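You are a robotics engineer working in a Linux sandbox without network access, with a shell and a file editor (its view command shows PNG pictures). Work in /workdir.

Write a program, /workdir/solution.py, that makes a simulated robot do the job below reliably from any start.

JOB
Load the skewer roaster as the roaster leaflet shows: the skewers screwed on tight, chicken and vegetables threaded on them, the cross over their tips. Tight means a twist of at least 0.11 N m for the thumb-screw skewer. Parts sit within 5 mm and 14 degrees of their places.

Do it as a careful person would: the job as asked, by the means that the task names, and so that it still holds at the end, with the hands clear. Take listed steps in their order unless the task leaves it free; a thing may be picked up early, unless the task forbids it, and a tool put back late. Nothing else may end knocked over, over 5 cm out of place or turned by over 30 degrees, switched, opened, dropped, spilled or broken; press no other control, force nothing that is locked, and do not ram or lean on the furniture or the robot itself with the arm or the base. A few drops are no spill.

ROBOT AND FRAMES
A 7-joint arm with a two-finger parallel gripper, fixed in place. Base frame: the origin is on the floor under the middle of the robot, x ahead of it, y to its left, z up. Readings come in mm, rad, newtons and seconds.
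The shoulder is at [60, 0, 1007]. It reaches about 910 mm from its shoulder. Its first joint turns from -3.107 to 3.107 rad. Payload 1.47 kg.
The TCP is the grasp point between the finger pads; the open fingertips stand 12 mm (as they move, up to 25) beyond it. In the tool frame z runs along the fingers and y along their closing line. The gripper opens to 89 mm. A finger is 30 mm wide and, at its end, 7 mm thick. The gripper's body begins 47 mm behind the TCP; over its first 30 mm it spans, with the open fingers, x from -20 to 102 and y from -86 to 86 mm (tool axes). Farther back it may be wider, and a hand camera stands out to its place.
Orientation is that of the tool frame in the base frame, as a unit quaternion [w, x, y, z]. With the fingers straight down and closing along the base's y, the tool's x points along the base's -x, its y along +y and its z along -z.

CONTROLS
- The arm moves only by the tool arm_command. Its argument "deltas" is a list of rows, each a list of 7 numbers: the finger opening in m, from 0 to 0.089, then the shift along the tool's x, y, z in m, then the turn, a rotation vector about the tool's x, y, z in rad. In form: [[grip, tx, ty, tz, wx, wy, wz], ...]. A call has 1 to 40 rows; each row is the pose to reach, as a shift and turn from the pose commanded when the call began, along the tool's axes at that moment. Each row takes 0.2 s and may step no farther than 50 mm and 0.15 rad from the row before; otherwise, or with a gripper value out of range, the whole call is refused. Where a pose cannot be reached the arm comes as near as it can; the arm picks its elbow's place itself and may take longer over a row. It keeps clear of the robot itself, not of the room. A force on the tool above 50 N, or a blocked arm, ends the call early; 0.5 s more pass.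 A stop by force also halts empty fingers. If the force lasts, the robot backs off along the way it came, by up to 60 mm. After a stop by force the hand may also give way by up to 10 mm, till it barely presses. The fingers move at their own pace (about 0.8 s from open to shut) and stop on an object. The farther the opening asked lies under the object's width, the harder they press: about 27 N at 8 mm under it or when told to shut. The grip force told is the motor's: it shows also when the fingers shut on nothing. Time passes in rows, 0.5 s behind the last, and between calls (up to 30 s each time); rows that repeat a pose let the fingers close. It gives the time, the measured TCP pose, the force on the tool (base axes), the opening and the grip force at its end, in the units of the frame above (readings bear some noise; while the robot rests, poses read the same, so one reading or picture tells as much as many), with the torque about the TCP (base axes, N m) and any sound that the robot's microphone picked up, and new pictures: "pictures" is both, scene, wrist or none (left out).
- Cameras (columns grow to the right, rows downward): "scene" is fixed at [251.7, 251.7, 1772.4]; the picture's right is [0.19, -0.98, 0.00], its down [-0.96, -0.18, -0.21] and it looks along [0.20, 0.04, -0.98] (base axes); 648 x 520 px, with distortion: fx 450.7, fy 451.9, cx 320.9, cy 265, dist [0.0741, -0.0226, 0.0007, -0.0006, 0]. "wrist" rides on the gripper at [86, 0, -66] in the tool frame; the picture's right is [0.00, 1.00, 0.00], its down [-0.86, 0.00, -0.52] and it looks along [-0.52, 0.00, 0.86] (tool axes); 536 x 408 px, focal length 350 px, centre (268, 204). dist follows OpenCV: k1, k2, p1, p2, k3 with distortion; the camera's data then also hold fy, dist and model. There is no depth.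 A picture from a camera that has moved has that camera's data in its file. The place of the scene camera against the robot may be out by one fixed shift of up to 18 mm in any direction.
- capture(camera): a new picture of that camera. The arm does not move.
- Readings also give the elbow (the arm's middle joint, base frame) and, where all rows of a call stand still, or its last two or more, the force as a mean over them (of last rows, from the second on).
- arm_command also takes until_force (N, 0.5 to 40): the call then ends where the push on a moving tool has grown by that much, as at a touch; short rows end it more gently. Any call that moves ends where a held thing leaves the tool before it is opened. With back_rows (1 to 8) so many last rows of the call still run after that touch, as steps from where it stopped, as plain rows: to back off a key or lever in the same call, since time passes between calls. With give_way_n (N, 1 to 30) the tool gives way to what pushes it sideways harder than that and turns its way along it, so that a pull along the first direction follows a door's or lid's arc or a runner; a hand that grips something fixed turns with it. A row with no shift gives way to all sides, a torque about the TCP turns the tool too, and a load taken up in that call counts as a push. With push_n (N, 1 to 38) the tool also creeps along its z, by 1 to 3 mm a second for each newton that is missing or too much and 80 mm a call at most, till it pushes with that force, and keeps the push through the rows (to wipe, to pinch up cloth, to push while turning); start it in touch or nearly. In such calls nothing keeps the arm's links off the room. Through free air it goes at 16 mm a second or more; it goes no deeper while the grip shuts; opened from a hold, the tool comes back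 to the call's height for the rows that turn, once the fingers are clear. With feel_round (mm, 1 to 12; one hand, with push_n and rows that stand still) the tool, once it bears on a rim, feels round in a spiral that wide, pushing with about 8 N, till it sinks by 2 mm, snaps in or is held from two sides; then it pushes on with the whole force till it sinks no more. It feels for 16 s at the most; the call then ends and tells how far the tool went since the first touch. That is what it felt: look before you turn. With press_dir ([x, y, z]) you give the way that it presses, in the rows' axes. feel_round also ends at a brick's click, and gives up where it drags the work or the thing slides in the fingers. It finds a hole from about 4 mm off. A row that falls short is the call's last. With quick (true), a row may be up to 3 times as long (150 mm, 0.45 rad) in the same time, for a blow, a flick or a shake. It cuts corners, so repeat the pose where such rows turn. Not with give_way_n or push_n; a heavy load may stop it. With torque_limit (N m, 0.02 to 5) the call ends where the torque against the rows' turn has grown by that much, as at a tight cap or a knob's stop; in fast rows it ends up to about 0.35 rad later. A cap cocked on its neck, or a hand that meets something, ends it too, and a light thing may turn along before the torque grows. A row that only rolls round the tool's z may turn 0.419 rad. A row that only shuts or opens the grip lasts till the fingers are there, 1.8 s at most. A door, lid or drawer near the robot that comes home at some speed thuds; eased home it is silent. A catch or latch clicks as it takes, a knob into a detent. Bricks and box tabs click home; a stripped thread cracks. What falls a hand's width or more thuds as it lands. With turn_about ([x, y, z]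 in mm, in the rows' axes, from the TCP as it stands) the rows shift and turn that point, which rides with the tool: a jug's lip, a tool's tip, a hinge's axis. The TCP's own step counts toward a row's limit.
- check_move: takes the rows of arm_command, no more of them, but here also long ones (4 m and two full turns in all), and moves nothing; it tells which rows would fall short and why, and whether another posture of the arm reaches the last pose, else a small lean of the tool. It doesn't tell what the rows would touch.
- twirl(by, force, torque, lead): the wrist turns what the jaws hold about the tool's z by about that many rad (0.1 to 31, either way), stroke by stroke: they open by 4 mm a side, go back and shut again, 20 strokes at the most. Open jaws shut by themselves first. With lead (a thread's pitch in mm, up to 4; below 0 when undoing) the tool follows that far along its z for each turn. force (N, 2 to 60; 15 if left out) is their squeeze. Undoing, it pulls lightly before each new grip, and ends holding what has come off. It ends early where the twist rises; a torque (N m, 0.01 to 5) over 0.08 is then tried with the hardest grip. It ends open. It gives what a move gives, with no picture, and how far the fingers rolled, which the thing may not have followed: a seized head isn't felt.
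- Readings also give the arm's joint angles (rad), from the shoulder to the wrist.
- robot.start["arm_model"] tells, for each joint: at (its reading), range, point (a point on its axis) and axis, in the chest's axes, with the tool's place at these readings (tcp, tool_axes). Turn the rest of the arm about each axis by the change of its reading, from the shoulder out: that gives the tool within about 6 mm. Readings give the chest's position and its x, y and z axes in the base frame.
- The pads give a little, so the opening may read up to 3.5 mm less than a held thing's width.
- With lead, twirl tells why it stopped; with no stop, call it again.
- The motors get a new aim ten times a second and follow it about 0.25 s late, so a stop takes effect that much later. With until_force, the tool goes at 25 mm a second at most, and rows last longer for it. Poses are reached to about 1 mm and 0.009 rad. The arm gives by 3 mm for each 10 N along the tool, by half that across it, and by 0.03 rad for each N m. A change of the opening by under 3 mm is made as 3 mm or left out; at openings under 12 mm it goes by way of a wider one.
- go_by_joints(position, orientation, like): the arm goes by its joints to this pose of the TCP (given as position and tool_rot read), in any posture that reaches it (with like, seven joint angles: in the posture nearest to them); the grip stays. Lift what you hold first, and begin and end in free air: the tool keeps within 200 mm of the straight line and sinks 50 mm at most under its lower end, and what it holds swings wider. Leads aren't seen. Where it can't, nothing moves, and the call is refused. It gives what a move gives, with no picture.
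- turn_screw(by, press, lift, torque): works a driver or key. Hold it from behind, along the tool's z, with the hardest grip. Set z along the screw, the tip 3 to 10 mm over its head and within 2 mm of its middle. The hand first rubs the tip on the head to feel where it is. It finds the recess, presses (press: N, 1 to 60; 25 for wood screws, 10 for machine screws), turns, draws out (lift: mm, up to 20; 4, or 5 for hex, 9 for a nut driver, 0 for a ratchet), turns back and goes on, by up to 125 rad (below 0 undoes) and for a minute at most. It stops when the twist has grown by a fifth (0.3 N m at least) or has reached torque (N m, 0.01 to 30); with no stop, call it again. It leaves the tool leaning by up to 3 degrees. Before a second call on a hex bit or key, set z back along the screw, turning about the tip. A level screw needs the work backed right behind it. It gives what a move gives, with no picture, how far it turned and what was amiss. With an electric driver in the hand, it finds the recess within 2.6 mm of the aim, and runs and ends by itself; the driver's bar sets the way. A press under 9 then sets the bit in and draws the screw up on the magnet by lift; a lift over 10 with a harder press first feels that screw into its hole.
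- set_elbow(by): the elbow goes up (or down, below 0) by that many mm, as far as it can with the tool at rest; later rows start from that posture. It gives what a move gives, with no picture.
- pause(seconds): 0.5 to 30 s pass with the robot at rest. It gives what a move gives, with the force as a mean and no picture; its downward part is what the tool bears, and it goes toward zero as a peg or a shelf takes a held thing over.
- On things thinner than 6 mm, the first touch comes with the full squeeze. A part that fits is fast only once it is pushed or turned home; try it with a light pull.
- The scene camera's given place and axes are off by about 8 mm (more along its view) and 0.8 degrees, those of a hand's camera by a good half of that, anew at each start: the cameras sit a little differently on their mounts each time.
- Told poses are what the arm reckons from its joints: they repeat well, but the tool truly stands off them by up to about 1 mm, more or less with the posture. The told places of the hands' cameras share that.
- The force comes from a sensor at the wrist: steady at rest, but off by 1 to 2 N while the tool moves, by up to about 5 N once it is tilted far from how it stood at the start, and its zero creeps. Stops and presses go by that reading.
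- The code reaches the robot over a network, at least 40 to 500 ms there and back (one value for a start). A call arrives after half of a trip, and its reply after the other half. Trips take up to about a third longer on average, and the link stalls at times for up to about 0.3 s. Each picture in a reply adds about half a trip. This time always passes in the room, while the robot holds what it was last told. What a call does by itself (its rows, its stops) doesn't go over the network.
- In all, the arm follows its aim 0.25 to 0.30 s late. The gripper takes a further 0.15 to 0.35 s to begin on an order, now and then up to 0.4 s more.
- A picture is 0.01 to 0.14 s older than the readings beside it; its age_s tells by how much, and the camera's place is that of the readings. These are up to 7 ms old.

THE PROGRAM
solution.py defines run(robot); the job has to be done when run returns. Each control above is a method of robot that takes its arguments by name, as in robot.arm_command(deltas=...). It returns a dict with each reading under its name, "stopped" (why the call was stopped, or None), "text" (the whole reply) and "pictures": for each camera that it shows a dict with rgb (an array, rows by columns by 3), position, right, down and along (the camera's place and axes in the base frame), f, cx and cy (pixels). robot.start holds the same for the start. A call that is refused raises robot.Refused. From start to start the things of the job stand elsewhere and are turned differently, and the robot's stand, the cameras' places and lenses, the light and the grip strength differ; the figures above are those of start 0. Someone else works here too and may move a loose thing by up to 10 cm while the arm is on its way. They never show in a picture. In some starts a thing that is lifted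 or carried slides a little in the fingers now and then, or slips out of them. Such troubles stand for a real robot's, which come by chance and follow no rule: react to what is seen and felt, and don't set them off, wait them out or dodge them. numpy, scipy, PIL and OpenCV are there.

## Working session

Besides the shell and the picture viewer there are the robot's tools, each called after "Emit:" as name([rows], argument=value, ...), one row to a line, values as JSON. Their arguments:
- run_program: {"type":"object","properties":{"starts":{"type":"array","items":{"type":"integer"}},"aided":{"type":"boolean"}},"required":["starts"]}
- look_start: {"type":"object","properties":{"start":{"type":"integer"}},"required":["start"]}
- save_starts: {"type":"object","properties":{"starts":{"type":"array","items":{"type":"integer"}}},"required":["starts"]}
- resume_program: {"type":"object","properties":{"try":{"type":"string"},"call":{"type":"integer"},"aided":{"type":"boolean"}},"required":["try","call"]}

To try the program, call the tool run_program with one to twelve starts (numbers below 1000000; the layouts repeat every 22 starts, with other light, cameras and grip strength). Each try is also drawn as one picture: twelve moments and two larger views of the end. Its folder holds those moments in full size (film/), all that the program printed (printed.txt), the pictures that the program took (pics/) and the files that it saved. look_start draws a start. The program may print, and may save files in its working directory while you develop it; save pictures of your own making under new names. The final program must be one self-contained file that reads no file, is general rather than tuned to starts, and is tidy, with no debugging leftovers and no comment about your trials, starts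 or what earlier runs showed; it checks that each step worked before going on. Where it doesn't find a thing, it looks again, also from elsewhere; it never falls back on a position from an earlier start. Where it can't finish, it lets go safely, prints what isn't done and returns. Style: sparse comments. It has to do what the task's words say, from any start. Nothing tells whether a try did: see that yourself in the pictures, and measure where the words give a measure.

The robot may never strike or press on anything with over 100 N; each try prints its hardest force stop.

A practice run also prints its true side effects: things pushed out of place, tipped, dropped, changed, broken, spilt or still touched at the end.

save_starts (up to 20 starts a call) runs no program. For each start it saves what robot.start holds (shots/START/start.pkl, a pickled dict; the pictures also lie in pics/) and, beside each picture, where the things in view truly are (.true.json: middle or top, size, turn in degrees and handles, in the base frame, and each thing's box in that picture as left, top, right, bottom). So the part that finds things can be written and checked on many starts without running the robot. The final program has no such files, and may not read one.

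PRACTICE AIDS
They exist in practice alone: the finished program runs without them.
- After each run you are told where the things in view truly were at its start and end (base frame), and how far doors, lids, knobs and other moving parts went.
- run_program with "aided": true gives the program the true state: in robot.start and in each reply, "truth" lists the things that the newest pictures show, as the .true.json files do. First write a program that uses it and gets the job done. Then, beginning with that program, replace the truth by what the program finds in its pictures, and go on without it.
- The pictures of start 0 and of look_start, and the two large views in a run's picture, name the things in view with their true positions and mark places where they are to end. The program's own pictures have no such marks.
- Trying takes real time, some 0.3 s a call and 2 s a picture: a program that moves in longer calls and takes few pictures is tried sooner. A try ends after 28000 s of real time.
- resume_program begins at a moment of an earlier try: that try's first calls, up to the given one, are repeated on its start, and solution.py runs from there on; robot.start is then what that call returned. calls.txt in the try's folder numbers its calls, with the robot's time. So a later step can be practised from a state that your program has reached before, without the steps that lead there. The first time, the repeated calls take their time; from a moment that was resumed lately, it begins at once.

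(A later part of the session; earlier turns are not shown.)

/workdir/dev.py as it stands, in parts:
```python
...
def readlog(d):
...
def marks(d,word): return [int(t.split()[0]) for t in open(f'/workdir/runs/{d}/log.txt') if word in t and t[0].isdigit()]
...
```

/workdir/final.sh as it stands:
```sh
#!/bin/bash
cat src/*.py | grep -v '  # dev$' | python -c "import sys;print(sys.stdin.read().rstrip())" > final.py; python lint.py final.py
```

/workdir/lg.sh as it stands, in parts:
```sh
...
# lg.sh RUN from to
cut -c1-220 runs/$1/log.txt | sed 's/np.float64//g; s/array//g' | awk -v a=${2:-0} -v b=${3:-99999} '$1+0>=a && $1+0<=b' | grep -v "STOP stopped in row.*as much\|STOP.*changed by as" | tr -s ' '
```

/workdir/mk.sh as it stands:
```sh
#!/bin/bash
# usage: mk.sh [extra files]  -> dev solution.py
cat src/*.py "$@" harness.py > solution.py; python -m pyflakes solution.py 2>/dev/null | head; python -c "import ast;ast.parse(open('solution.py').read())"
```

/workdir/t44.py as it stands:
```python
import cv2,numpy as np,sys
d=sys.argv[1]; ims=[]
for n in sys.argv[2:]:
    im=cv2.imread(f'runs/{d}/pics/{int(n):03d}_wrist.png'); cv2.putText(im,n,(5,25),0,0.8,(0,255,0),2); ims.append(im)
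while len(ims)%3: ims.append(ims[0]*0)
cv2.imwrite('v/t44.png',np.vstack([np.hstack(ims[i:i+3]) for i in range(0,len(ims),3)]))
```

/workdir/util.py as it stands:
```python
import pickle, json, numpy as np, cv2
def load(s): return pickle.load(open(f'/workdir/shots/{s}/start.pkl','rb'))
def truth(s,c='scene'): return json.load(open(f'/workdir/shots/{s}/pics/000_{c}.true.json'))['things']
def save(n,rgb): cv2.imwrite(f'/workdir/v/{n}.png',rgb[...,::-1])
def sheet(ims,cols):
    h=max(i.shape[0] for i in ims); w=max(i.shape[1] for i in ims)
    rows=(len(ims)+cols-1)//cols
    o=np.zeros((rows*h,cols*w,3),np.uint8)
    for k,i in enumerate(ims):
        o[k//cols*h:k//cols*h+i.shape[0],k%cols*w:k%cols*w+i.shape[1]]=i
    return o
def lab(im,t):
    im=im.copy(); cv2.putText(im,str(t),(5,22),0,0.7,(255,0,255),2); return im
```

```bash
cd /workdir; cp bak/solution_040.py solution.py; grep -E "FAKE|REG|TROUBLE" runs/043_start129/log.txt | sed "s/np.float64//g; s/Thing(kind=.cross., //; s/'//g; s/, yaw=([-0-9.e]*))//" | cut -c1-190; python - <<'EOF'
from dev import *
L=readlog('043_start129'); n=marks('043_start129','FAKE')[-1]
print(n,[ (l['n'],l['pictures']['wrist']['file'][-13:-10]) for l in L[n:n+20] if 'wrist' in l['pictures']])
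EOF
```

```text
4 REG cross [676.37 253.24 742.94] 130 [foot=array([676.08, 252.79, 743.11])] [{centre: [677.0, 252.0, 761.0], tilt: 0, yaw: -44.0, foot_top_z: [744.0, 778.0]}]
9 FAKE drop 0.55 7 13 [114.05 -53.24 181.88]
11 TROUBLE fake drop
23 REG None [529.4  350.9  738.72] 231.0 [foot=array([602.51, 312.61, 752.46])] [{centre: [602.0, 312.0, 770.0], tilt: 9, yaw: -41.0, foot_top_z: [744.0, 797.0]}]
25 REG cross [602.51 312.61 752.46] 130 [foot=array([602.57, 312.38, 752.47])] [{centre: [602.0, 312.0, 770.0], tilt: 9, yaw: -41.0, foot_top_z: [744.0, 797.0]}]
40 REG cross [677.47 254.38 742.94] 130 [foot=array([678.08, 254.68, 742.98])] [{centre: [679.0, 254.0, 761.0], tilt: 0, yaw: -40.0, foot_top_z: [744.0, 778.0]}]
45 FAKE drop 0.7 9 13 [ 78.02 -31.08 181.32]
47 TROUBLE fake drop
59 REG None [489.6  367.6  738.72] 231.0 [foot=array([582.17, 325.19, 755.96])] [{centre: [582.0, 325.0, 774.0], tilt: 11, yaw: -54.0, foot_top_z: [743.0, 804.0]}]
61 REG cross [582.17 325.19 755.96] 130 [foot=array([581.93, 324.99, 755.24])] [{centre: [582.0, 325.0, 774.0], tilt: 11, yaw: -54.0, foot_top_z: [743.0, 804.0]}]
76 REG cross [676.47 253.3  742.94] 130 [foot=array([675.2 , 254.15, 742.89])] [{centre: [676.0, 253.0, 761.0], tilt: 0, yaw: -23.0, foot_top_z: [744.0, 778.0]}]
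81 FAKE drop 0.7 9 13 [ 76.72 -31.64 181.87]
83 TROUBLE fake drop
96 REG None [489.5  367.7  738.72] 231.0 [foot=array([501.19, 233.99, 753.51])] [{centre: [501.0, 234.0, 771.0], tilt: 9, yaw: 42.0, foot_top_z: [743.0, 799.0]}]
98 REG cross [501.19 233.99 753.51] 130 [foot=array([500.79, 233.75, 753.33])] [{centre: [501.0, 234.0, 771.0], tilt: 9, yaw: 42.0, foot_top_z: [743.0, 799.0]}]
113 REG cross [676.44 253.98 742.94] 130 [foot=array([676.22, 255.4 , 742.92])] [{centre: [677.0, 254.0, 761.0], tilt: 0, yaw: 83.0, foot_top_z: [744.0, 778.0]}]
118 FAKE drop 0.8 10 13 [ 57.79 -22.79 181.87]
120 TROUBLE fake drop
130 REG None [618.9  300.2  738.72] 231.0 [foot=array([656.23, 275.33, 743.12])] [{centre: [657.0, 274.0, 761.0], tilt: 0, yaw: 91.0, foot_top_z: [744.0, 778.0]}]
132 REG cross [656.23 275.33 743.12] 130 [foot=array([655.91, 275.14, 742.64])] [{centre: [657.0, 274.0, 761.0], tilt: 0, yaw: 91.0, foot_top_z: [744.0, 778.0]}]
145 REG cross [676.51 253.05 742.94] 130 [foot=array([675.63, 253.52, 743.1 ])] [{centre: [677.0, 252.0, 761.0], tilt: 0, yaw: 82.0, foot_top_z: [744.0, 778.0]}]
150 FAKE drop 0.86 11 13 [ 38.49 -15.   181.97]
152 TROUBLE fake drop
162 REG None [469.   373.   738.72] 231.0 [] [{centre: [616.0, 255.0, 764.0], tilt: 146, yaw: -52.0, foot_top_z: [718.0, 809.0]}]
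166 REG None [286.31 598.64 738.72] 280.0 [] [{centre: [616.0, 255.0, 764.0], tilt: 146, yaw: -52.0, foot_top_z: [718.0, 809.0]}]
170 REG None [653.24 149.47 738.72] 280.0 [] [{centre: [616.0, 255.0, 764.0], tilt: 146, yaw: -52.0, foot_top_z: [718.0, 809.0]}]
173 REG None [426.48 751.58 738.72] 280.0 [] [{centre: [616.0, 255.0, 764.0], tilt: 146, yaw: -52.0, foot_top_z: [718.0, 809.0]}]
176 REG None [831.07 256.32 738.72] 280.0 [] [{centre: [616.0, 255.0, 764.0], tilt: 146, yaw: -52.0, foot_top_z: [718.0, 809.0]}]
180 REG None [127.52 666.23 738.72] 280.0 [] [{centre: [616.0, 255.0, 764.0], tilt: 146, yaw: -52.0, foot_top_z: [718.0, 809.0]}]
185 REG None [687.79 -19.6  738.72] 280.0 [] [{centre: [616.0, 255.0, 764.0], tilt: 146, yaw: -52.0, foot_top_z: [718.0, 809.0]}]
189 REG None [423.31 336.1  738.72] 280.0 [] [{centre: [616.0, 255.0, 764.0], tilt: 146, yaw: -52.0, foot_top_z: [718.0, 809.0]}]
189 TROUBLE no cross was found within reach
150 [(156, '700'), (157, '701'), (158, '702'), (159, '703'), (160, '704'), (161, '705'), (162, '706'), (163, '707'), (164, '708'), (165, '709'), (166, '710'), (167, '711'), (168, '713'), (169, '714')]
```

```bash
cd /workdir; python t44.py 043_start129 704 705 706 711 713 714; grep -h "Trying again" runs/0[2-4]*/printed.txt | sort | uniq -c | sort -rn | head -20; grep -l "left the tool" runs/*/log.txt | wc -l; grep -h -B3 "left the tool" runs/*/log.txt | grep -E "STOP" | sed 's/.*row \([0-9]*\).*/\1/' | sort -n | uniq -c
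```

```text
     12 Trying again, since fake drop.
     10 Trying again, since the cross is not where it was.
      7 Trying again, since the skewer is not in the fingers.
      3 Trying again, since the pepper has moved.
      3 Trying again, since the chicken has moved.
      2 Trying again, since the skewer has swung in the fingers.
      2 Trying again, since the fingers do not get down round the pepper.
      2 Trying again, since the arm was stopped: stopped in row 9: the held thing left the tool; the commanded pose is now the measured one.
      2 Trying again, since the arm was stopped: stopped in row 8: the held thing left the tool; the commanded pose is now the measured one.
      2 Trying again, since the arm was stopped: stopped in row 7: the held thing left the tool; the commanded pose is now the measured one.
      2 Trying again, since the arm was stopped: stopped in row 11: the held thing left the tool; the commanded pose is now the measured one.
      1 Trying again, since the thread does not catch.
      1 Trying again, since the skewer is not where it was.
      1 Trying again, since the pepper is not in the fingers.
      1 Trying again, since the courgette has moved.
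      1 Trying again, since the chicken is not in the fingers.
      1 Trying again, since the arm was stopped: stopped in row 5: the held thing left the tool; the commanded pose is now the measured one.
24
      1 1
      4 3
      7 5
      6 6
      7 7
      3 8
      2 9
      1 11
      2 12
      2 14
      2 15
      2 16
      5 18
```

View /workdir/v/t44.png

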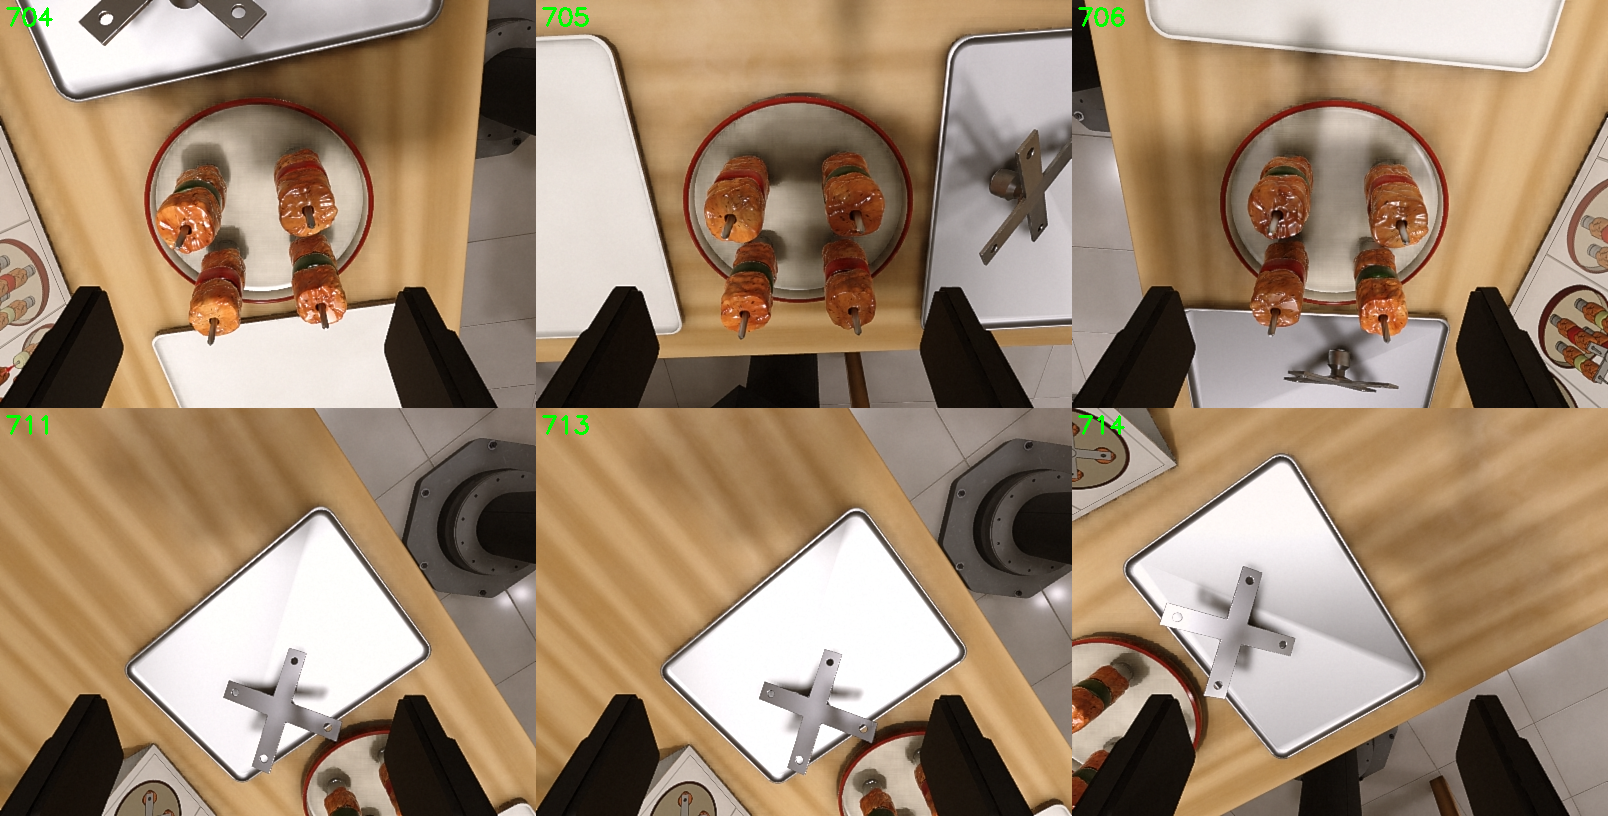

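```bash
cd /workdir; sed -i 's/^PLAN = .*/PLAN = [1.0, 0.95]/' exp_cross.py; ./mk.sh exp_cross.py
```

```text
(no output)
```

Emit:
resume_program(try="040_start129", call=482, aided=true)

```text
start 129: the program ran to its end; ended at 1502 s after 92 calls; force stops 0; side effects: none; picture: runs/044_start129/film.png
truly, at the start (base frame, mm): spiced chicken chunk middle [202.0, 585.0, 758.0], turned 152.0 degrees; spiced chicken chunk middle [363.0, 631.0, 758.0], turned -5.0 degrees; red pepper chunk middle [416.0, 578.0, 752.0], turned -45.0 degrees; spiced chicken chunk middle [272.0, 641.0, 758.0], turned 40.0 degrees; spiced chicken chunk middle [313.0, 582.0, 758.0], turned 20.0 degrees; courgette round middle [317.0, 479.0, 752.0], turned -25.0 degrees; spiced chicken chunk middle [226.0, 727.0, 754.0], turned -64.0 degrees; spiced chicken chunk middle [248.0, 523.0, 758.0], turned -9.0 degrees; courgette round middle [261.0, 422.0, 752.0], turned 94.0 degrees; spiced chicken chunk middle [88.0, 577.0, 754.0], turned -29.0 degrees; spiced chicken chunk middle [208.0, 468.0, 758.0], turned -167.0 degrees; red pepper chunk middle [366.0, 529.0, 752.0], turned 15.0 degrees; top cross middle [677.0, 252.0, 761.0], turned -44.0 degrees; thumb-screw skewer middle [521.0, 161.0, 800.0], turned -44.0 degrees; thumb-screw skewer middle [594.0, 92.0, 800.0], turned -44.0 degrees; thumb-screw skewer middle [568.0, 210.0, 800.0], turned -44.0 degrees
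truly, at the end (base frame, mm): spiced chicken chunk middle [527.0, 374.0, 827.0], turned 137.0 degrees; spiced chicken chunk middle [414.0, 373.0, 783.0], turned -41.0 degrees; red pepper chunk middle [470.0, 317.0, 805.0], turned -43.0 degrees; spiced chicken chunk middle [471.0, 430.0, 827.0], turned 48.0 degrees; spiced chicken chunk middle [471.0, 430.0, 783.0], turned -45.0 degrees; courgette round middle [527.0, 373.0, 805.0], turned -81.0 degrees; spiced chicken chunk middle [471.0, 317.0, 827.0], turned -131.0 degrees; spiced chicken chunk middle [527.0, 373.0, 783.0], turned -42.0 degrees; courgette round middle [414.0, 374.0, 805.0], turned 30.0 degrees; spiced chicken chunk middle [413.0, 373.0, 827.0], turned -41.0 degrees; spiced chicken chunk middle [471.0, 317.0, 783.0], turned 138.0 degrees; red pepper chunk middle [471.0, 430.0, 805.0], turned 43.0 degrees; top cross middle [469.0, 373.0, 858.0], turned -45.0 degrees; thumb-screw skewer middle [414.0, 373.0, 807.0], turned 130.0 degrees; thumb-screw skewer middle [471.0, 317.0, 807.0], turned 127.0 degrees; thumb-screw skewer middle [471.0, 430.0, 807.0], turned 116.0 degrees
Trying again, since fake drop.
Trying again, since fake drop.
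done
```

```bash
cd /workdir; cp bak/solution_040.py solution.py; D=$(ls -d runs/04*_start129 | tail -1); echo $D; grep -E "FAKE|REG|TROUBLE|STOP| cross " $D/log.txt | sed "s/np.float64//g; s/Thing(kind=.cross., //; s/'//g; s/, yaw=([-0-9.e]*))//" | cut -c1-190
```

```text
runs/044_start129
4 REG cross [676.37 253.24 742.94] 130 [foot=array([676.1 , 252.89, 742.92])] [{centre: [677.0, 252.0, 761.0], tilt: 0, yaw: -44.0, foot_top_z: [744.0, 778.0]}]
10 FAKE drop 1.0 13 13 [ -0.21  -0.03 182.93]
12 TROUBLE fake drop
22 REG None [471.5  373.6  738.72] 231.0 [foot=array([483.33, 362.39, 853.63])] [{centre: [486.0, 364.0, 871.0], tilt: 15, yaw: -45.0, foot_top_z: [840.0, 903.0]}]
24 REG cross [483.33 362.39 853.63] 130 [foot=array([483.32, 362.39, 853.76])] [{centre: [486.0, 364.0, 871.0], tilt: 15, yaw: -45.0, foot_top_z: [840.0, 903.0]}]
32 STOP stopped in row 23: the force on the tool changed by as much as was ask
39 REG cross [676.48 252.62 742.94] 130 [foot=array([677.69, 253.84, 743.21])] [{centre: [679.0, 253.0, 761.0], tilt: 0, yaw: -68.0, foot_top_z: [744.0, 778.0]}]
45 FAKE drop 0.95 12 13 [ 19.7   -6.34 181.96]
47 TROUBLE fake drop
59 REG None [469.1  374.   738.72] 231.0 [foot=array([501.15, 362.49, 840.27])] [{centre: [502.0, 362.0, 858.0], tilt: 1, yaw: -49.0, foot_top_z: [839.0, 877.0]}]
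61 REG cross [501.15 362.49 840.27] 130 [foot=array([501.11, 362.45, 840.29])] [{centre: [502.0, 362.0, 858.0], tilt: 1, yaw: -49.0, foot_top_z: [839.0, 877.0]}]
70 STOP stopped in row 21: the force on the tool changed by as much as was ask
76 REG cross [677.16 253.2  742.94] 130 [foot=array([676.22, 253.84, 743.03])] [{centre: [677.0, 253.0, 761.0], tilt: 0, yaw: -53.0, foot_top_z: [744.0, 778.0]}]
92 cross [-1.03 -0.35  0.7  -0.  ] [0. 0.] 0.906 0.388
```

```bash
cd /workdir; ./final.sh; cp final.py solution.py; cp final.py bak/solution_045.py; rm -rf bak/src_045; cp -r src bak/src_045; grep -nE "note\(|truth|open\(|pickle|# dev" solution.py | head; python -c "import ast;ast.parse(open('solution.py').read())" && echo ok
```

```text
unused globals ['run']
unused methods [] unused attrs ['bright']
unknown self. {'_replace', 'lean', 'yaw'}
long []
ok
```

Emit:
run_program(starts=[136,137,138,139,140,141,142,143,144,145,146,147], aided=false)

```text
start 136: the program ran to its end; ended at 1375 s after 468 calls; force stops 0; side effects: none; picture: runs/045_start136/film.png
truly, at the start (base frame, mm): spiced chicken chunk middle [597.0, 250.0, 754.0], turned 118.0 degrees; spiced chicken chunk middle [681.0, 113.0, 754.0], turned 73.0 degrees; red pepper chunk middle [538.0, 72.0, 752.0], turned 118.0 degrees; spiced chicken chunk middle [534.0, 165.0, 758.0], turned 6.0 degrees; spiced chicken chunk middle [475.0, 81.0, 758.0], turned -25.0 degrees; courgette round middle [405.0, 6.0, 752.0], turned -70.0 degrees; spiced chicken chunk middle [468.0, 249.0, 754.0], turned 27.0 degrees; spiced chicken chunk middle [405.0, 81.0, 758.0], turned 0.0 degrees; courgette round middle [335.0, 6.0, 752.0], turned -50.0 degrees; spiced chicken chunk middle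 [413.0, 144.0, 758.0], turned -83.0 degrees; spiced chicken chunk middle [335.0, 81.0, 758.0], turned 25.0 degrees; red pepper chunk middle [475.0, 6.0, 752.0], turned -30.0 degrees; top cross middle [488.0, -446.0, 761.0], turned 94.0 degrees; thumb-screw skewer middle [329.0, -355.0, 800.0], turned -93.0 degrees; thumb-screw skewer middle [325.0, -455.0, 800.0], turned -93.0 degrees; thumb-screw skewer middle [397.0, -359.0, 800.0], turned -93.0 degrees
truly, at the end (base frame, mm): spiced chicken chunk middle [487.0, -206.0, 827.0], turned 88.0 degrees; spiced chicken chunk middle [408.0, -126.0, 827.0], turned 96.0 degrees; red pepper chunk middle [407.0, -205.0, 805.0], turned 87.0 degrees; spiced chicken chunk middle [488.0, -127.0, 827.0], turned -3.0 degrees; spiced chicken chunk middle [488.0, -126.0, 783.0], turned 3.0 degrees; courgette round middle [408.0, -126.0, 805.0], turned -109.0 degrees; spiced chicken chunk middle [408.0, -206.0, 827.0], turned 2.0 degrees; spiced chicken chunk middle [407.0, -205.0, 783.0], turned -83.0 degrees; courgette round middle [488.0, -206.0, 805.0], turned -70.0 degrees; spiced chicken chunk middle [487.0, -207.0, 783.0], turned -92.0 degrees; spiced chicken chunk middle [408.0, -126.0, 783.0], turned 7.0 degrees; red pepper chunk middle [487.0, -126.0, 805.0], turned -89.0 degrees; top cross middle [448.0, -167.0, 858.0], turned 90.0 degrees; thumb-screw skewer middle [407.0, -126.0, 807.0], turned 78.0 degrees; thumb-screw skewer middle [407.0, -206.0, 807.0], turned 67.0 degrees; thumb-screw skewer middle [487.0, -126.0, 807.0], turned 81.0 degrees
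The roaster is loaded.

start 137: the program ran to its end; ended at 1380 s after 541 calls; force stops 0; side effects: none; picture: runs/045_start137/film.png
truly, at the start (base frame, mm): spiced chicken chunk middle [123.0, 621.0, 754.0], turned 171.0 degrees; spiced chicken chunk middle [287.0, 546.0, 758.0], turned -6.0 degrees; red pepper chunk middle [339.0, 492.0, 752.0], turned -46.0 degrees; spiced chicken chunk middle [184.0, 676.0, 754.0], turned -47.0 degrees; spiced chicken chunk middle [237.0, 497.0, 758.0], turned 19.0 degrees; courgette round middle [238.0, 394.0, 752.0], turned -26.0 degrees; spiced chicken chunk middle [186.0, 448.0, 758.0], turned 44.0 degrees; courgette round middle [182.0, 325.0, 752.0], turned 6.0 degrees; spiced chicken chunk middle [66.0, 552.0, 754.0], turned -144.0 degrees; spiced chicken chunk middle [136.0, 400.0, 758.0], turned 69.0 degrees; red pepper chunk middle [308.0, 445.0, 752.0], turned -152.0 degrees; top cross middle [582.0, 192.0, 761.0], turned 131.0 degrees; thumb-screw skewer middle [462.0, 65.0, 800.0], turned -40.0 degrees; thumb-screw skewer middle [539.0, 1.0, 800.0], turned -40.0 degrees; thumb-screw skewer middle [506.0, 117.0, 800.0], turned -40.0 degrees; thumb-screw skewer middle [583.0, 53.0, 800.0], turned -40.0 degrees
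truly, at the end (base frame, mm): spiced chicken chunk middle [457.0, 301.0, 827.0], turned 133.0 degrees; spiced chicken chunk middle [343.0, 302.0, 783.0], turned -41.0 degrees; red pepper chunk middle [399.0, 244.0, 805.0], turned -134.0 degrees; spiced chicken chunk middle [400.0, 244.0, 827.0], turned -45.0 degrees; spiced chicken chunk middle [457.0, 301.0, 783.0], turned -48.0 degrees; courgette round middle [457.0, 300.0, 805.0], turned -97.0 degrees; spiced chicken chunk middle [343.0, 302.0, 827.0], turned -49.0 degrees; spiced chicken chunk middle [400.0, 357.0, 783.0], turned 51.0 degrees; courgette round middle [343.0, 301.0, 805.0], turned -6.0 degrees; spiced chicken chunk middle [401.0, 358.0, 827.0], turned 131.0 degrees; spiced chicken chunk middle [399.0, 245.0, 783.0], turned 50.0 degrees; red pepper chunk middle [400.0, 358.0, 805.0], turned -134.0 degrees; top cross middle [401.0, 301.0, 858.0], turned 134.0 degrees; thumb-screw skewer middle [400.0, 358.0, 807.0], turned 135.0 degrees; thumb-screw skewer middle [456.0, 301.0, 807.0], turned 135.0 degrees; thumb-screw skewer middle [343.0, 302.0, 807.0], turned 134.0 degrees
Trying again, since the arm was stopped: stopped in row 8: the held thing left the tool; the commanded pose is now the measured one.
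The roaster is loaded.

start 138: the program ran to its end; ended at 1399 s after 490 calls; force stops 0; side effects: none; picture: runs/045_start138/film.png
truly, at the start (base frame, mm): spiced chicken chunk middle [416.0, 508.0, 758.0], turned -45.0 degrees; spiced chicken chunk middle [479.0, 462.0, 758.0], turned 49.0 degrees; red pepper chunk middle [522.0, 402.0, 752.0], turned -45.0 degrees; spiced chicken chunk middle [368.0, 472.0, 758.0], turned 78.0 degrees; spiced chicken chunk middle [419.0, 405.0, 758.0], turned 20.0 degrees; courgette round middle [423.0, 303.0, 752.0], turned -25.0 degrees; spiced chicken chunk middle [199.0, 402.0, 754.0], turned -175.0 degrees; spiced chicken chunk middle [370.0, 356.0, 758.0], turned 45.0 degrees; courgette round middle [373.0, 253.0, 752.0], turned -5.0 degrees; spiced chicken chunk middle [308.0, 409.0, 758.0], turned -161.0 degrees; spiced chicken chunk middle [341.0, 305.0, 758.0], turned 42.0 degrees; red pepper chunk middle [472.0, 352.0, 752.0], turned 15.0 degrees; top cross middle [797.0, 58.0, 761.0], turned 104.0 degrees; thumb-screw skewer middle [629.0, -26.0, 800.0], turned -42.0 degrees; thumb-screw skewer middle [704.0, -93.0, 800.0], turned -42.0 degrees; thumb-screw skewer middle [675.0, 25.0, 800.0], turned -42.0 degrees
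truly, at the end (base frame, mm): spiced chicken chunk middle [578.0, 141.0, 783.0], turned -46.0 degrees; spiced chicken chunk middle [522.0, 198.0, 783.0], turned 47.0 degrees; red pepper chunk middle [577.0, 142.0, 805.0], turned -46.0 degrees; spiced chicken chunk middle [635.0, 198.0, 827.0], turned 44.0 degrees; spiced chicken chunk middle [578.0, 255.0, 783.0], turned 42.0 degrees; courgette round middle [521.0, 198.0, 805.0], turned -156.0 degrees; spiced chicken chunk middle [521.0, 197.0, 827.0], turned 139.0 degrees; spiced chicken chunk middle [579.0, 141.0, 827.0], turned 142.0 degrees; courgette round middle [636.0, 198.0, 805.0], turned -1.0 degrees; spiced chicken chunk middle [579.0, 255.0, 827.0], turned -137.0 degrees; spiced chicken chunk middle [635.0, 197.0, 783.0], turned 48.0 degrees; red pepper chunk middle [579.0, 255.0, 805.0], turned 41.0 degrees; top cross middle [579.0, 199.0, 858.0], turned 134.0 degrees; thumb-screw skewer middle [522.0, 198.0, 807.0], turned 124.0 degrees; thumb-screw skewer middle [578.0, 141.0, 807.0], turned 123.0 degrees; thumb-screw skewer middle [578.0, 254.0, 807.0], turned 127.0 degrees
Trying again, since the fingers do not get down round the chicken.
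The roaster is loaded.

start 139: the program ran to its end; ended at 1410 s after 578 calls; force stops 0; side effects: none; picture: runs/045_start139/film.png
truly, at the start (base frame, mm): spiced chicken chunk middle [345.0, 578.0, 758.0], turned -45.0 degrees; spiced chicken chunk middle [443.0, 645.0, 754.0], turned -111.0 degrees; red pepper chunk middle [397.0, 526.0, 752.0], turned -135.0 degrees; spiced chicken chunk middle [218.0, 471.0, 758.0], turned -154.0 degrees; spiced chicken chunk middle [349.0, 476.0, 758.0], turned 20.0 degrees; courgette round middle [346.0, 395.0, 752.0], turned 140.0 degrees; spiced chicken chunk middle [229.0, 583.0, 754.0], turned 146.0 degrees; spiced chicken chunk middle [299.0, 426.0, 758.0], turned 45.0 degrees; courgette round middle [303.0, 324.0, 752.0], turned -5.0 degrees; spiced chicken chunk middle [280.0, 635.0, 754.0], turned -147.0 degrees; spiced chicken chunk middle [250.0, 377.0, 758.0], turned 70.0 degrees; red pepper chunk middle [402.0, 423.0, 752.0], turned 15.0 degrees; top cross middle [726.0, 122.0, 761.0], turned -46.0 degrees; thumb-screw skewer middle [566.0, 39.0, 800.0], turned -46.0 degrees; thumb-screw skewer middle [635.0, -34.0, 800.0], turned -46.0 degrees; thumb-screw skewer middle [615.0, 86.0, 800.0], turned -46.0 degrees
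truly, at the end (base frame, mm): spiced chicken chunk middle [509.0, 210.0, 783.0], turned -46.0 degrees; spiced chicken chunk middle [509.0, 210.0, 827.0], turned -132.0 degrees; red pepper chunk middle [509.0, 210.0, 805.0], turned -136.0 degrees; spiced chicken chunk middle [564.0, 266.0, 827.0], turned -137.0 degrees; spiced chicken chunk middle [508.0, 323.0, 783.0], turned 46.0 degrees; courgette round middle [564.0, 266.0, 805.0], turned 83.0 degrees; spiced chicken chunk middle [508.0, 323.0, 827.0], turned 135.0 degrees; spiced chicken chunk middle [451.0, 266.0, 783.0], turned -38.0 degrees; courgette round middle [451.0, 265.0, 805.0], turned -52.0 degrees; spiced chicken chunk middle [452.0, 265.0, 827.0], turned -136.0 degrees; spiced chicken chunk middle [564.0, 266.0, 783.0], turned 42.0 degrees; red pepper chunk middle [507.0, 322.0, 805.0], turned 47.0 degrees; top cross middle [507.0, 266.0, 858.0], turned -44.0 degrees; thumb-screw skewer middle [451.0, 266.0, 807.0], turned 132.0 degrees; thumb-screw skewer middle [508.0, 210.0, 807.0], turned 133.0 degrees; thumb-screw skewer middle [508.0, 323.0, 807.0], turned 112.0 degrees
The roaster is loaded.

start 140: the program ran to its end; ended at 1250 s after 465 calls; force stops 0; side effects: none; picture: runs/045_start140/film.png
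truly, at the start (base frame, mm): spiced chicken chunk middle [310.0, 684.0, 758.0], turned -45.0 degrees; spiced chicken chunk middle [385.0, 709.0, 754.0], turned 70.0 degrees; red pepper chunk middle [371.0, 631.0, 752.0], turned -38.0 degrees; spiced chicken chunk middle [260.0, 635.0, 758.0], turned -20.0 degrees; spiced chicken chunk middle [313.0, 582.0, 758.0], turned 20.0 degrees; courgette round middle [317.0, 479.0, 752.0], turned -25.0 degrees; spiced chicken chunk middle [290.0, 788.0, 754.0], turned 14.0 degrees; spiced chicken chunk middle [264.0, 532.0, 758.0], turned 45.0 degrees; courgette round middle [279.0, 429.0, 752.0], turned 111.0 degrees; spiced chicken chunk middle [161.0, 536.0, 758.0], turned 30.0 degrees; spiced chicken chunk middle [214.0, 483.0, 758.0], turned 70.0 degrees; red pepper chunk middle [366.0, 529.0, 752.0], turned 15.0 degrees; top cross middle [677.0, 222.0, 761.0], turned -47.0 degrees; thumb-screw skewer middle [517.0, 139.0, 800.0], turned -47.0 degrees; thumb-screw skewer middle [586.0, 67.0, 800.0], turned -47.0 degrees; thumb-screw skewer middle [567.0, 186.0, 800.0], turned -47.0 degrees
truly, at the end (base frame, mm): spiced chicken chunk middle [472.0, 430.0, 827.0], turned -46.0 degrees; spiced chicken chunk middle [414.0, 373.0, 827.0], turned 46.0 degrees; red pepper chunk middle [470.0, 317.0, 805.0], turned -44.0 degrees; spiced chicken chunk middle [470.0, 317.0, 783.0], turned -49.0 degrees; spiced chicken chunk middle [415.0, 373.0, 783.0], turned -47.0 degrees; courgette round middle [528.0, 373.0, 805.0], turned -18.0 degrees; spiced chicken chunk middle [470.0, 315.0, 827.0], turned -43.0 degrees; spiced chicken chunk middle [528.0, 372.0, 783.0], turned 48.0 degrees; courgette round middle [414.0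, 373.0, 805.0], turned 138.0 degrees; spiced chicken chunk middle [528.0, 372.0, 827.0], turned -45.0 degrees; spiced chicken chunk middle [472.0, 430.0, 783.0], turned 44.0 degrees; red pepper chunk middle [472.0, 429.0, 805.0], turned 42.0 degrees; top cross middle [471.0, 372.0, 858.0], turned -46.0 degrees; thumb-screw skewer middle [414.0, 373.0, 807.0], turned 127.0 degrees; thumb-screw skewer middle [470.0, 316.0, 807.0], turned 136.0 degrees; thumb-screw skewer middle [472.0, 429.0, 807.0], turned 131.0 degrees
The roaster is loaded.

start 141: the program ran to its end; ended at 1288 s after 496 calls; force stops 0; side effects: none; picture: runs/045_start141/film.png
truly, at the start (base frame, mm): spiced chicken chunk middle [201.0, 699.0, 754.0], turned -147.0 degrees; spiced chicken chunk middle [455.0, 714.0, 754.0], turned 97.0 degrees; red pepper chunk middle [417.0, 573.0, 752.0], turned -45.0 degrees; spiced chicken chunk middle [137.0, 613.0, 754.0], turned 136.0 degrees; spiced chicken chunk middle [313.0, 594.0, 758.0], turned 127.0 degrees; courgette round middle [319.0, 473.0, 752.0], turned -25.0 degrees; spiced chicken chunk middle [212.0, 578.0, 758.0], turned 5.0 degrees; spiced chicken chunk middle [265.0, 526.0, 758.0], turned 45.0 degrees; courgette round middle [270.0, 423.0, 752.0], turned -5.0 degrees; spiced chicken chunk middle [163.0, 528.0, 758.0], turned 30.0 degrees; spiced chicken chunk middle [216.0, 476.0, 758.0], turned 70.0 degrees; red pepper chunk middle [368.0, 523.0, 752.0], turned 15.0 degrees; top cross middle [693.0, 237.0, 761.0], turned -51.0 degrees; thumb-screw skewer middle [528.0, 166.0, 800.0], turned -51.0 degrees; thumb-screw skewer middle [591.0, 89.0, 800.0], turned -51.0 degrees; thumb-screw skewer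 middle [580.0, 209.0, 800.0], turned -51.0 degrees
truly, at the end (base frame, mm): spiced chicken chunk middle [415.0, 373.0, 827.0], turned -138.0 degrees; spiced chicken chunk middle [472.0, 316.0, 827.0], turned 134.0 degrees; red pepper chunk middle [471.0, 317.0, 805.0], turned -137.0 degrees; spiced chicken chunk middle [471.0, 429.0, 827.0], turned 130.0 degrees; spiced chicken chunk middle [415.0, 373.0, 783.0], turned 132.0 degrees; courgette round middle [528.0, 373.0, 805.0], turned -90.0 degrees; spiced chicken chunk middle [472.0, 317.0, 783.0], turned -38.0 degrees; spiced chicken chunk middle [529.0, 373.0, 783.0], turned 46.0 degrees; courgette round middle [414.0, 373.0, 805.0], turned 5.0 degrees; spiced chicken chunk middle [528.0, 373.0, 827.0], turned -39.0 degrees; spiced chicken chunk middle [472.0, 429.0, 783.0], turned 48.0 degrees; red pepper chunk middle [471.0, 430.0, 805.0], turned -45.0 degrees; top cross middle [471.0, 374.0, 858.0], turned -45.0 degrees; thumb-screw skewer middle [472.0, 429.0, 807.0], turned 119.0 degrees; thumb-screw skewer middle [528.0, 373.0, 807.0], turned 117.0 degrees; thumb-screw skewer middle [415.0, 373.0, 807.0], turned 124.0 degrees
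Trying again, since the skewer has swung in the fingers.
The roaster is loaded.

start 142: the program ran to its end; ended at 1559 s after 542 calls; force stops 0; side effects: none; picture: runs/045_start142/film.png
truly, at the start (base frame, mm): spiced chicken chunk middle [290.0, 503.0, 754.0], turned 49.0 degrees; spiced chicken chunk middle [589.0, 558.0, 754.0], turned 28.0 degrees; red pepper chunk middle [495.0, 420.0, 752.0], turned 127.0 degrees; spiced chicken chunk middle [235.0, 360.0, 758.0], turned 30.0 degrees; spiced chicken chunk middle [419.0, 405.0, 758.0], turned 20.0 degrees; courgette round middle [423.0, 303.0, 752.0], turned -25.0 degrees; spiced chicken chunk middle [484.0, 531.0, 754.0], turned 142.0 degrees; spiced chicken chunk middle [370.0, 356.0, 758.0], turned 45.0 degrees; courgette round middle [373.0, 253.0, 752.0], turned -5.0 degrees; spiced chicken chunk middle [363.0, 565.0, 754.0], turned -105.0 degrees; spiced chicken chunk middle [329.0, 313.0, 758.0], turned 137.0 degrees; red pepper chunk middle [472.0, 352.0, 752.0], turned 15.0 degrees; top cross middle [793.0, 49.0, 761.0], turned -41.0 degrees; thumb-screw skewer middle [641.0, -48.0, 800.0], turned -41.0 degrees; thumb-screw skewer middle [716.0, -114.0, 800.0], turned -41.0 degrees; thumb-screw skewer middle [686.0, 3.0, 800.0], turned -41.0 degrees
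truly, at the end (base frame, mm): spiced chicken chunk middle [578.0, 252.0, 827.0], turned 47.0 degrees; spiced chicken chunk middle [578.0, 139.0, 827.0], turned -45.0 degrees; red pepper chunk middle [578.0, 139.0, 805.0], turned 136.0 degrees; spiced chicken chunk middle [634.0, 197.0, 827.0], turned 44.0 degrees; spiced chicken chunk middle [634.0, 196.0, 783.0], turned 42.0 degrees; courgette round middle [634.0, 196.0, 805.0], turned -55.0 degrees; spiced chicken chunk middle [521.0, 196.0, 783.0], turned 138.0 degrees; spiced chicken chunk middle [578.0, 140.0, 783.0], turned 52.0 degrees; courgette round middle [521.0, 197.0, 805.0], turned -23.0 degrees; spiced chicken chunk middle [521.0, 196.0, 827.0], turned -136.0 degrees; spiced chicken chunk middle [578.0, 253.0, 783.0], turned 138.0 degrees; red pepper chunk middle [577.0, 253.0, 805.0], turned 47.0 degrees; top cross middle [577.0, 196.0, 858.0], turned -45.0 degrees; thumb-screw skewer middle [521.0, 196.0, 807.0], turned 118.0 degrees; thumb-screw skewer middle [634.0, 196.0, 807.0], turned 119.0 degrees; thumb-screw skewer middle [577.0, 253.0, 807.0], turned 128.0 degrees
Trying again, since the chicken is not in the fingers.
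The roaster is loaded.

start 143: the program ran to its end; ended at 1226 s after 489 calls; force stops 0; side effects: none; picture: runs/045_start143/film.png
truly, at the start (base frame, mm): spiced chicken chunk middle [270.0, 700.0, 754.0], turned 1.0 degrees; spiced chicken chunk middle [369.0, 683.0, 754.0], turned 91.0 degrees; red pepper chunk middle [409.0, 496.0, 752.0], turned -44.0 degrees; spiced chicken chunk middle [283.0, 609.0, 758.0], turned -46.0 degrees; spiced chicken chunk middle [306.0, 497.0, 758.0], turned 21.0 degrees; courgette round middle [312.0, 395.0, 752.0], turned -24.0 degrees; spiced chicken chunk middle [158.0, 448.0, 758.0], turned -133.0 degrees; spiced chicken chunk middle [258.0, 446.0, 758.0], turned 46.0 degrees; courgette round middle [264.0, 344.0, 752.0], turned -4.0 degrees; spiced chicken chunk middle [93.0, 521.0, 754.0], turned 118.0 degrees; spiced chicken chunk middle [210.0, 396.0, 758.0], turned 71.0 degrees; red pepper chunk middle [361.0, 445.0, 752.0], turned 16.0 degrees; top cross middle [706.0, 151.0, 761.0], turned -41.0 degrees; thumb-screw skewer middle [554.0, 53.0, 800.0], turned -41.0 degrees; thumb-screw skewer middle [630.0, -13.0, 800.0], turned -41.0 degrees; thumb-screw skewer middle [599.0, 104.0, 800.0], turned -41.0 degrees
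truly, at the end (base frame, mm): spiced chicken chunk middle [473.0, 246.0, 827.0], turned -45.0 degrees; spiced chicken chunk middle [416.0, 302.0, 827.0], turned 47.0 degrees; red pepper chunk middle [472.0, 245.0, 805.0], turned -137.0 degrees; spiced chicken chunk middle [528.0, 302.0, 827.0], turned -44.0 degrees; spiced chicken chunk middle [473.0, 358.0, 783.0], turned 44.0 degrees; courgette round middle [529.0, 302.0, 805.0], turned -7.0 degrees; spiced chicken chunk middle [472.0, 245.0, 783.0], turned -130.0 degrees; spiced chicken chunk middle [528.0, 303.0, 783.0], turned 51.0 degrees; courgette round middle [416.0, 302.0, 805.0], turned 5.0 degrees; spiced chicken chunk middle [472.0, 359.0, 827.0], turned 40.0 degrees; spiced chicken chunk middle [416.0, 303.0, 783.0], turned 45.0 degrees; red pepper chunk middle [472.0, 359.0, 805.0], turned 40.0 degrees; top cross middle [472.0, 302.0, 858.0], turned -45.0 degrees; thumb-screw skewer middle [416.0, 302.0, 807.0], turned 142.0 degrees; thumb-screw skewer middle [529.0, 302.0, 807.0], turned 136.0 degrees; thumb-screw skewer middle [472.0, 359.0, 807.0], turned 130.0 degrees
The roaster is loaded.

start 144: the program ran to its end; ended at 1264 s after 498 calls; force stops 0; side effects: none; picture: runs/045_start144/film.png
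truly, at the start (base frame, mm): spiced chicken chunk middle [197.0, 404.0, 758.0], turned -77.0 degrees; spiced chicken chunk middle [509.0, 651.0, 754.0], turned -136.0 degrees; red pepper chunk middle [430.0, 668.0, 748.0], turned 78.0 degrees; spiced chicken chunk middle [263.0, 621.0, 754.0], turned -27.0 degrees; spiced chicken chunk middle [350.0, 455.0, 758.0], turned 19.0 degrees; courgette round middle [351.0, 352.0, 752.0], turned -26.0 degrees; spiced chicken chunk middle [207.0, 566.0, 754.0], turned 154.0 degrees; spiced chicken chunk middle [299.0, 406.0, 758.0], turned 44.0 degrees; courgette round middle [301.0, 303.0, 752.0], turned -6.0 degrees; spiced chicken chunk middle [128.0, 467.0, 754.0], turned -147.0 degrees; spiced chicken chunk middle [249.0, 358.0, 758.0], turned 69.0 degrees; red pepper chunk middle [402.0, 400.0, 752.0], turned 14.0 degrees; top cross middle [717.0, 143.0, 761.0], turned -39.0 degrees; thumb-screw skewer middle [569.0, 40.0, 800.0], turned -39.0 degrees; thumb-screw skewer middle [646.0, -23.0, 800.0], turned -39.0 degrees; thumb-screw skewer middle [612.0, 93.0, 800.0], turned -39.0 degrees
truly, at the end (base frame, mm): spiced chicken chunk middle [506.0, 209.0, 783.0], turned -137.0 degrees; spiced chicken chunk middle [505.0, 210.0, 827.0], turned -139.0 degrees; red pepper chunk middle [506.0, 209.0, 805.0], turned 42.0 degrees; spiced chicken chunk middle [506.0, 322.0, 827.0], turned -48.0 degrees; spiced chicken chunk middle [507.0, 323.0, 783.0], turned 49.0 degrees; courgette round middle [563.0, 266.0, 805.0], turned -30.0 degrees; spiced chicken chunk middle [562.0, 265.0, 827.0], turned 136.0 degrees; spiced chicken chunk middle [563.0, 266.0, 783.0], turned 56.0 degrees; courgette round middle [449.0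, 267.0, 805.0], turned -24.0 degrees; spiced chicken chunk middle [450.0, 267.0, 827.0], turned 131.0 degrees; spiced chicken chunk middle [449.0, 267.0, 783.0], turned 40.0 degrees; red pepper chunk middle [507.0, 322.0, 805.0], turned -45.0 degrees; top cross middle [506.0, 266.0, 858.0], turned -45.0 degrees; thumb-screw skewer middle [450.0, 266.0, 807.0], turned 135.0 degrees; thumb-screw skewer middle [506.0, 210.0, 807.0], turned 128.0 degrees; thumb-screw skewer middle [507.0, 323.0, 807.0], turned 128.0 degrees
The roaster is loaded.

start 145: the program ran to its end; ended at 1431 s after 496 calls; force stops 0; side effects: none; picture: runs/045_start145/film.png
truly, at the start (base frame, mm): spiced chicken chunk middle [263.0, 614.0, 754.0], turned 71.0 degrees; spiced chicken chunk middle [440.0, 575.0, 754.0], turned -127.0 degrees; red pepper chunk middle [362.0, 672.0, 748.0], turned -84.0 degrees; spiced chicken chunk middle [132.0, 398.0, 758.0], turned -104.0 degrees; spiced chicken chunk middle [327.0, 441.0, 758.0], turned 91.0 degrees; courgette round middle [317.0, 338.0, 752.0], turned -25.0 degrees; spiced chicken chunk middle [307.0, 561.0, 758.0], turned 29.0 degrees; spiced chicken chunk middle [264.0, 391.0, 758.0], turned 45.0 degrees; courgette round middle [267.0, 288.0, 752.0], turned -5.0 degrees; spiced chicken chunk middle [122.0, 485.0, 754.0], turned -179.0 degrees; spiced chicken chunk middle [196.0, 344.0, 758.0], turned 43.0 degrees; red pepper chunk middle [366.0, 387.0, 752.0], turned 15.0 degrees; top cross middle [659.0, 117.0, 761.0], turned -167.0 degrees; thumb-screw skewer middle [525.0, 8.0, 800.0], turned -46.0 degrees; thumb-screw skewer middle [594.0, -64.0, 800.0], turned -46.0 degrees; thumb-screw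 skewer middle [574.0, 55.0, 800.0], turned -46.0 degrees
truly, at the end (base frame, mm): spiced chicken chunk middle [473.0, 175.0, 827.0], turned 41.0 degrees; spiced chicken chunk middle [473.0, 174.0, 783.0], turned 133.0 degrees; red pepper chunk middle [473.0, 175.0, 805.0], turned -139.0 degrees; spiced chicken chunk middle [416.0, 231.0, 783.0], turned -143.0 degrees; spiced chicken chunk middle [529.0, 230.0, 783.0], turned 44.0 degrees; courgette round middle [529.0, 231.0, 805.0], turned -53.0 degrees; spiced chicken chunk middle [473.0, 287.0, 827.0], turned 49.0 degrees; spiced chicken chunk middle [529.0, 230.0, 827.0], turned 52.0 degrees; courgette round middle [416.0, 231.0, 805.0], turned -17.0 degrees; spiced chicken chunk middle [416.0, 231.0, 827.0], turned 134.0 degrees; spiced chicken chunk middle [472.0, 287.0, 783.0], turned 46.0 degrees; red pepper chunk middle [473.0, 286.0, 805.0], turned 46.0 degrees; top cross middle [472.0, 230.0, 858.0], turned -136.0 degrees; thumb-screw skewer middle [416.0, 231.0, 807.0], turned 130.0 degrees; thumb-screw skewer middle [472.0, 174.0, 807.0], turned 120.0 degrees; thumb-screw skewer middle [472.0, 287.0, 807.0], turned 133.0 degrees
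Trying again, since the chicken has moved.
The roaster is loaded.

start 146: the program ran to its end; ended at 1370 s after 515 calls; force stops 0; side effects: none; picture: runs/045_start146/film.png
truly, at the start (base frame, mm): spiced chicken chunk middle [553.0, 165.0, 758.0], turned -90.0 degrees; spiced chicken chunk middle [702.0, 100.0, 754.0], turned 65.0 degrees; red pepper chunk middle [553.0, 15.0, 752.0], turned -90.0 degrees; spiced chicken chunk middle [493.0, 252.0, 754.0], turned 84.0 degrees; spiced chicken chunk middle [515.0, 81.0, 758.0], turned -102.0 degrees; courgette round middle [413.0, 15.0, 752.0], turned -70.0 degrees; spiced chicken chunk middle [420.0, 247.0, 754.0], turned -175.0 degrees; spiced chicken chunk middle [413.0, 90.0, 758.0], turned 0.0 degrees; courgette round middle [343.0, 15.0, 752.0], turned -50.0 degrees; spiced chicken chunk middle [442.0, 151.0, 758.0], turned 25.0 degrees; spiced chicken chunk middle [325.0, 89.0, 758.0], turned -82.0 degrees; red pepper chunk middle [483.0, 15.0, 752.0], turned -30.0 degrees; top cross middle [498.0, -419.0, 761.0], turned -94.0 degrees; thumb-screw skewer middle [329.0, -356.0, 800.0], turned -94.0 degrees; thumb-screw skewer middle [322.0, -456.0, 800.0], turned -94.0 degrees; thumb-screw skewer middle [397.0, -361.0, 800.0], turned -94.0 degrees
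truly, at the end (base frame, mm): spiced chicken chunk middle [485.0, -129.0, 827.0], turned -92.0 degrees; spiced chicken chunk middle [484.0, -209.0, 827.0], turned -87.0 degrees; red pepper chunk middle [404.0, -209.0, 805.0], turned -93.0 degrees; spiced chicken chunk middle [404.0, -209.0, 827.0], turned 93.0 degrees; spiced chicken chunk middle [486.0, -130.0, 783.0], turned -95.0 degrees; courgette round middle [405.0, -129.0, 805.0], turned -82.0 degrees; spiced chicken chunk middle [405.0, -129.0, 827.0], turned -178.0 degrees; spiced chicken chunk middle [405.0, -209.0, 783.0], turned -85.0 degrees; courgette round middle [485.0, -210.0, 805.0], turned -49.0 degrees; spiced chicken chunk middle [485.0, -210.0, 783.0], turned 1.0 degrees; spiced chicken chunk middle [405.0, -129.0, 783.0], turned -97.0 degrees; red pepper chunk middle [486.0, -129.0, 805.0], turned 0.0 degrees; top cross middle [445.0, -169.0, 858.0], turned -90.0 degrees; thumb-screw skewer middle [405.0, -129.0, 807.0], turned 84.0 degrees; thumb-screw skewer middle [405.0, -209.0, 807.0], turned 76.0 degrees; thumb-screw skewer middle [485.0, -130.0, 807.0], turned 124.0 degrees
Trying again, since the arm was stopped: stopped in row 10: the held thing left the tool; the commanded pose is now the measured one.
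Trying again, since the pepper has moved.
The roaster is loaded.

start 147: the program ran to its end; ended at 1249 s after 462 calls; force stops 0; side effects: none; picture: runs/045_start147/film.png
truly, at the start (base frame, mm): spiced chicken chunk middle [553.0, 115.0, 758.0], turned -90.0 degrees; spiced chicken chunk middle [662.0, 69.0, 754.0], turned -143.0 degrees; red pepper chunk middle [553.0, -35.0, 752.0], turned -90.0 degrees; spiced chicken chunk middle [483.0, 115.0, 758.0], turned -65.0 degrees; spiced chicken chunk middle [483.0, 40.0, 758.0], turned -25.0 degrees; courgette round middle [415.0, -24.0, 752.0], turned 86.0 degrees; spiced chicken chunk middle [412.0, 203.0, 754.0], turned 52.0 degrees; spiced chicken chunk middle [413.0, 40.0, 758.0], turned 0.0 degrees; courgette round middle [343.0, -35.0, 752.0], turned -50.0 degrees; spiced chicken chunk middle [424.0, 128.0, 758.0], turned -8.0 degrees; spiced chicken chunk middle [341.0, 51.0, 758.0], turned -69.0 degrees; red pepper chunk middle [496.0, -57.0, 752.0], turned 166.0 degrees; top cross middle [497.0, -486.0, 761.0], turned -95.0 degrees; thumb-screw skewer middle [330.0, -420.0, 800.0], turned -95.0 degrees; thumb-screw skewer middle [320.0, -520.0, 800.0], turned -95.0 degrees; thumb-screw skewer middle [397.0, -426.0, 800.0], turned -95.0 degrees
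truly, at the end (base frame, mm): spiced chicken chunk middle [486.0, -180.0, 827.0], turned -91.0 degrees; spiced chicken chunk middle [406.0, -259.0, 827.0], turned 177.0 degrees; red pepper chunk middle [406.0, -260.0, 805.0], turned -91.0 degrees; spiced chicken chunk middle [486.0, -260.0, 783.0], turned -89.0 degrees; spiced chicken chunk middle [406.0, -180.0, 783.0], turned 1.0 degrees; courgette round middle [406.0, -180.0, 805.0], turned 96.0 degrees; spiced chicken chunk middle [486.0, -260.0, 827.0], turned 2.0 degrees; spiced chicken chunk middle [486.0, -180.0, 783.0], turned 5.0 degrees; courgette round middle [487.0, -260.0, 805.0], turned -76.0 degrees; spiced chicken chunk middle [406.0, -180.0, 827.0], turned 1.0 degrees; spiced chicken chunk middle [407.0, -260.0, 783.0], turned -90.0 degrees; red pepper chunk middle [487.0, -180.0, 805.0], turned 179.0 degrees; top cross middle [446.0, -220.0, 858.0], turned -90.0 degrees; thumb-screw skewer middle [406.0, -180.0, 807.0], turned 80.0 degrees; thumb-screw skewer middle [406.0, -260.0, 807.0], turned 70.0 degrees; thumb-screw skewer middle [486.0, -180.0, 807.0], turned 71.0 degrees
The roaster is loaded.
```

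```bash
cd /workdir; cmp solution.py runs/045_start147/solution.py && cmp solution.py final.py && echo "same file"; python - <<'EOF'
import cv2, numpy as np, glob
ims=[]
for s in range(136,148):
    f=sorted(glob.glob(f'runs/045_start{s}/pics/*_wrist.png'),key=lambda f:int(f.split('/')[-1].split('_')[0]))[-1]
    im=cv2.imread(f); cv2.putText(im,str(s),(5,25),0,0.8,(0,255,0),2); ims.append(im[:, 50:490])
cv2.imwrite('v/end45.png',np.vstack([np.hstack(ims[i:i+4]) for i in range(0,12,4)]))
EOF
for s in $(seq 136 147); do echo "$s: $(tr '\n' '|' < runs/045_start$s/printed.txt | cut -c1-200)"; done
```

```text
same file
136: The roaster is loaded.|
137: Trying again, since the arm was stopped: stopped in row 8: the held thing left the tool; the commanded pose is now the measured one.|The roaster is loaded.|
138: Trying again, since the fingers do not get down round the chicken.|The roaster is loaded.|
139: The roaster is loaded.|
140: The roaster is loaded.|
141: Trying again, since the skewer has swung in the fingers.|The roaster is loaded.|
142: Trying again, since the chicken is not in the fingers.|The roaster is loaded.|
143: The roaster is loaded.|
144: The roaster is loaded.|
145: Trying again, since the chicken has moved.|The roaster is loaded.|
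146: Trying again, since the arm was stopped: stopped in row 10: the held thing left the tool; the commanded pose is now the measured one.|Trying again, since the pepper has moved.|The roaster is loaded.|
147: The roaster is loaded.|
```

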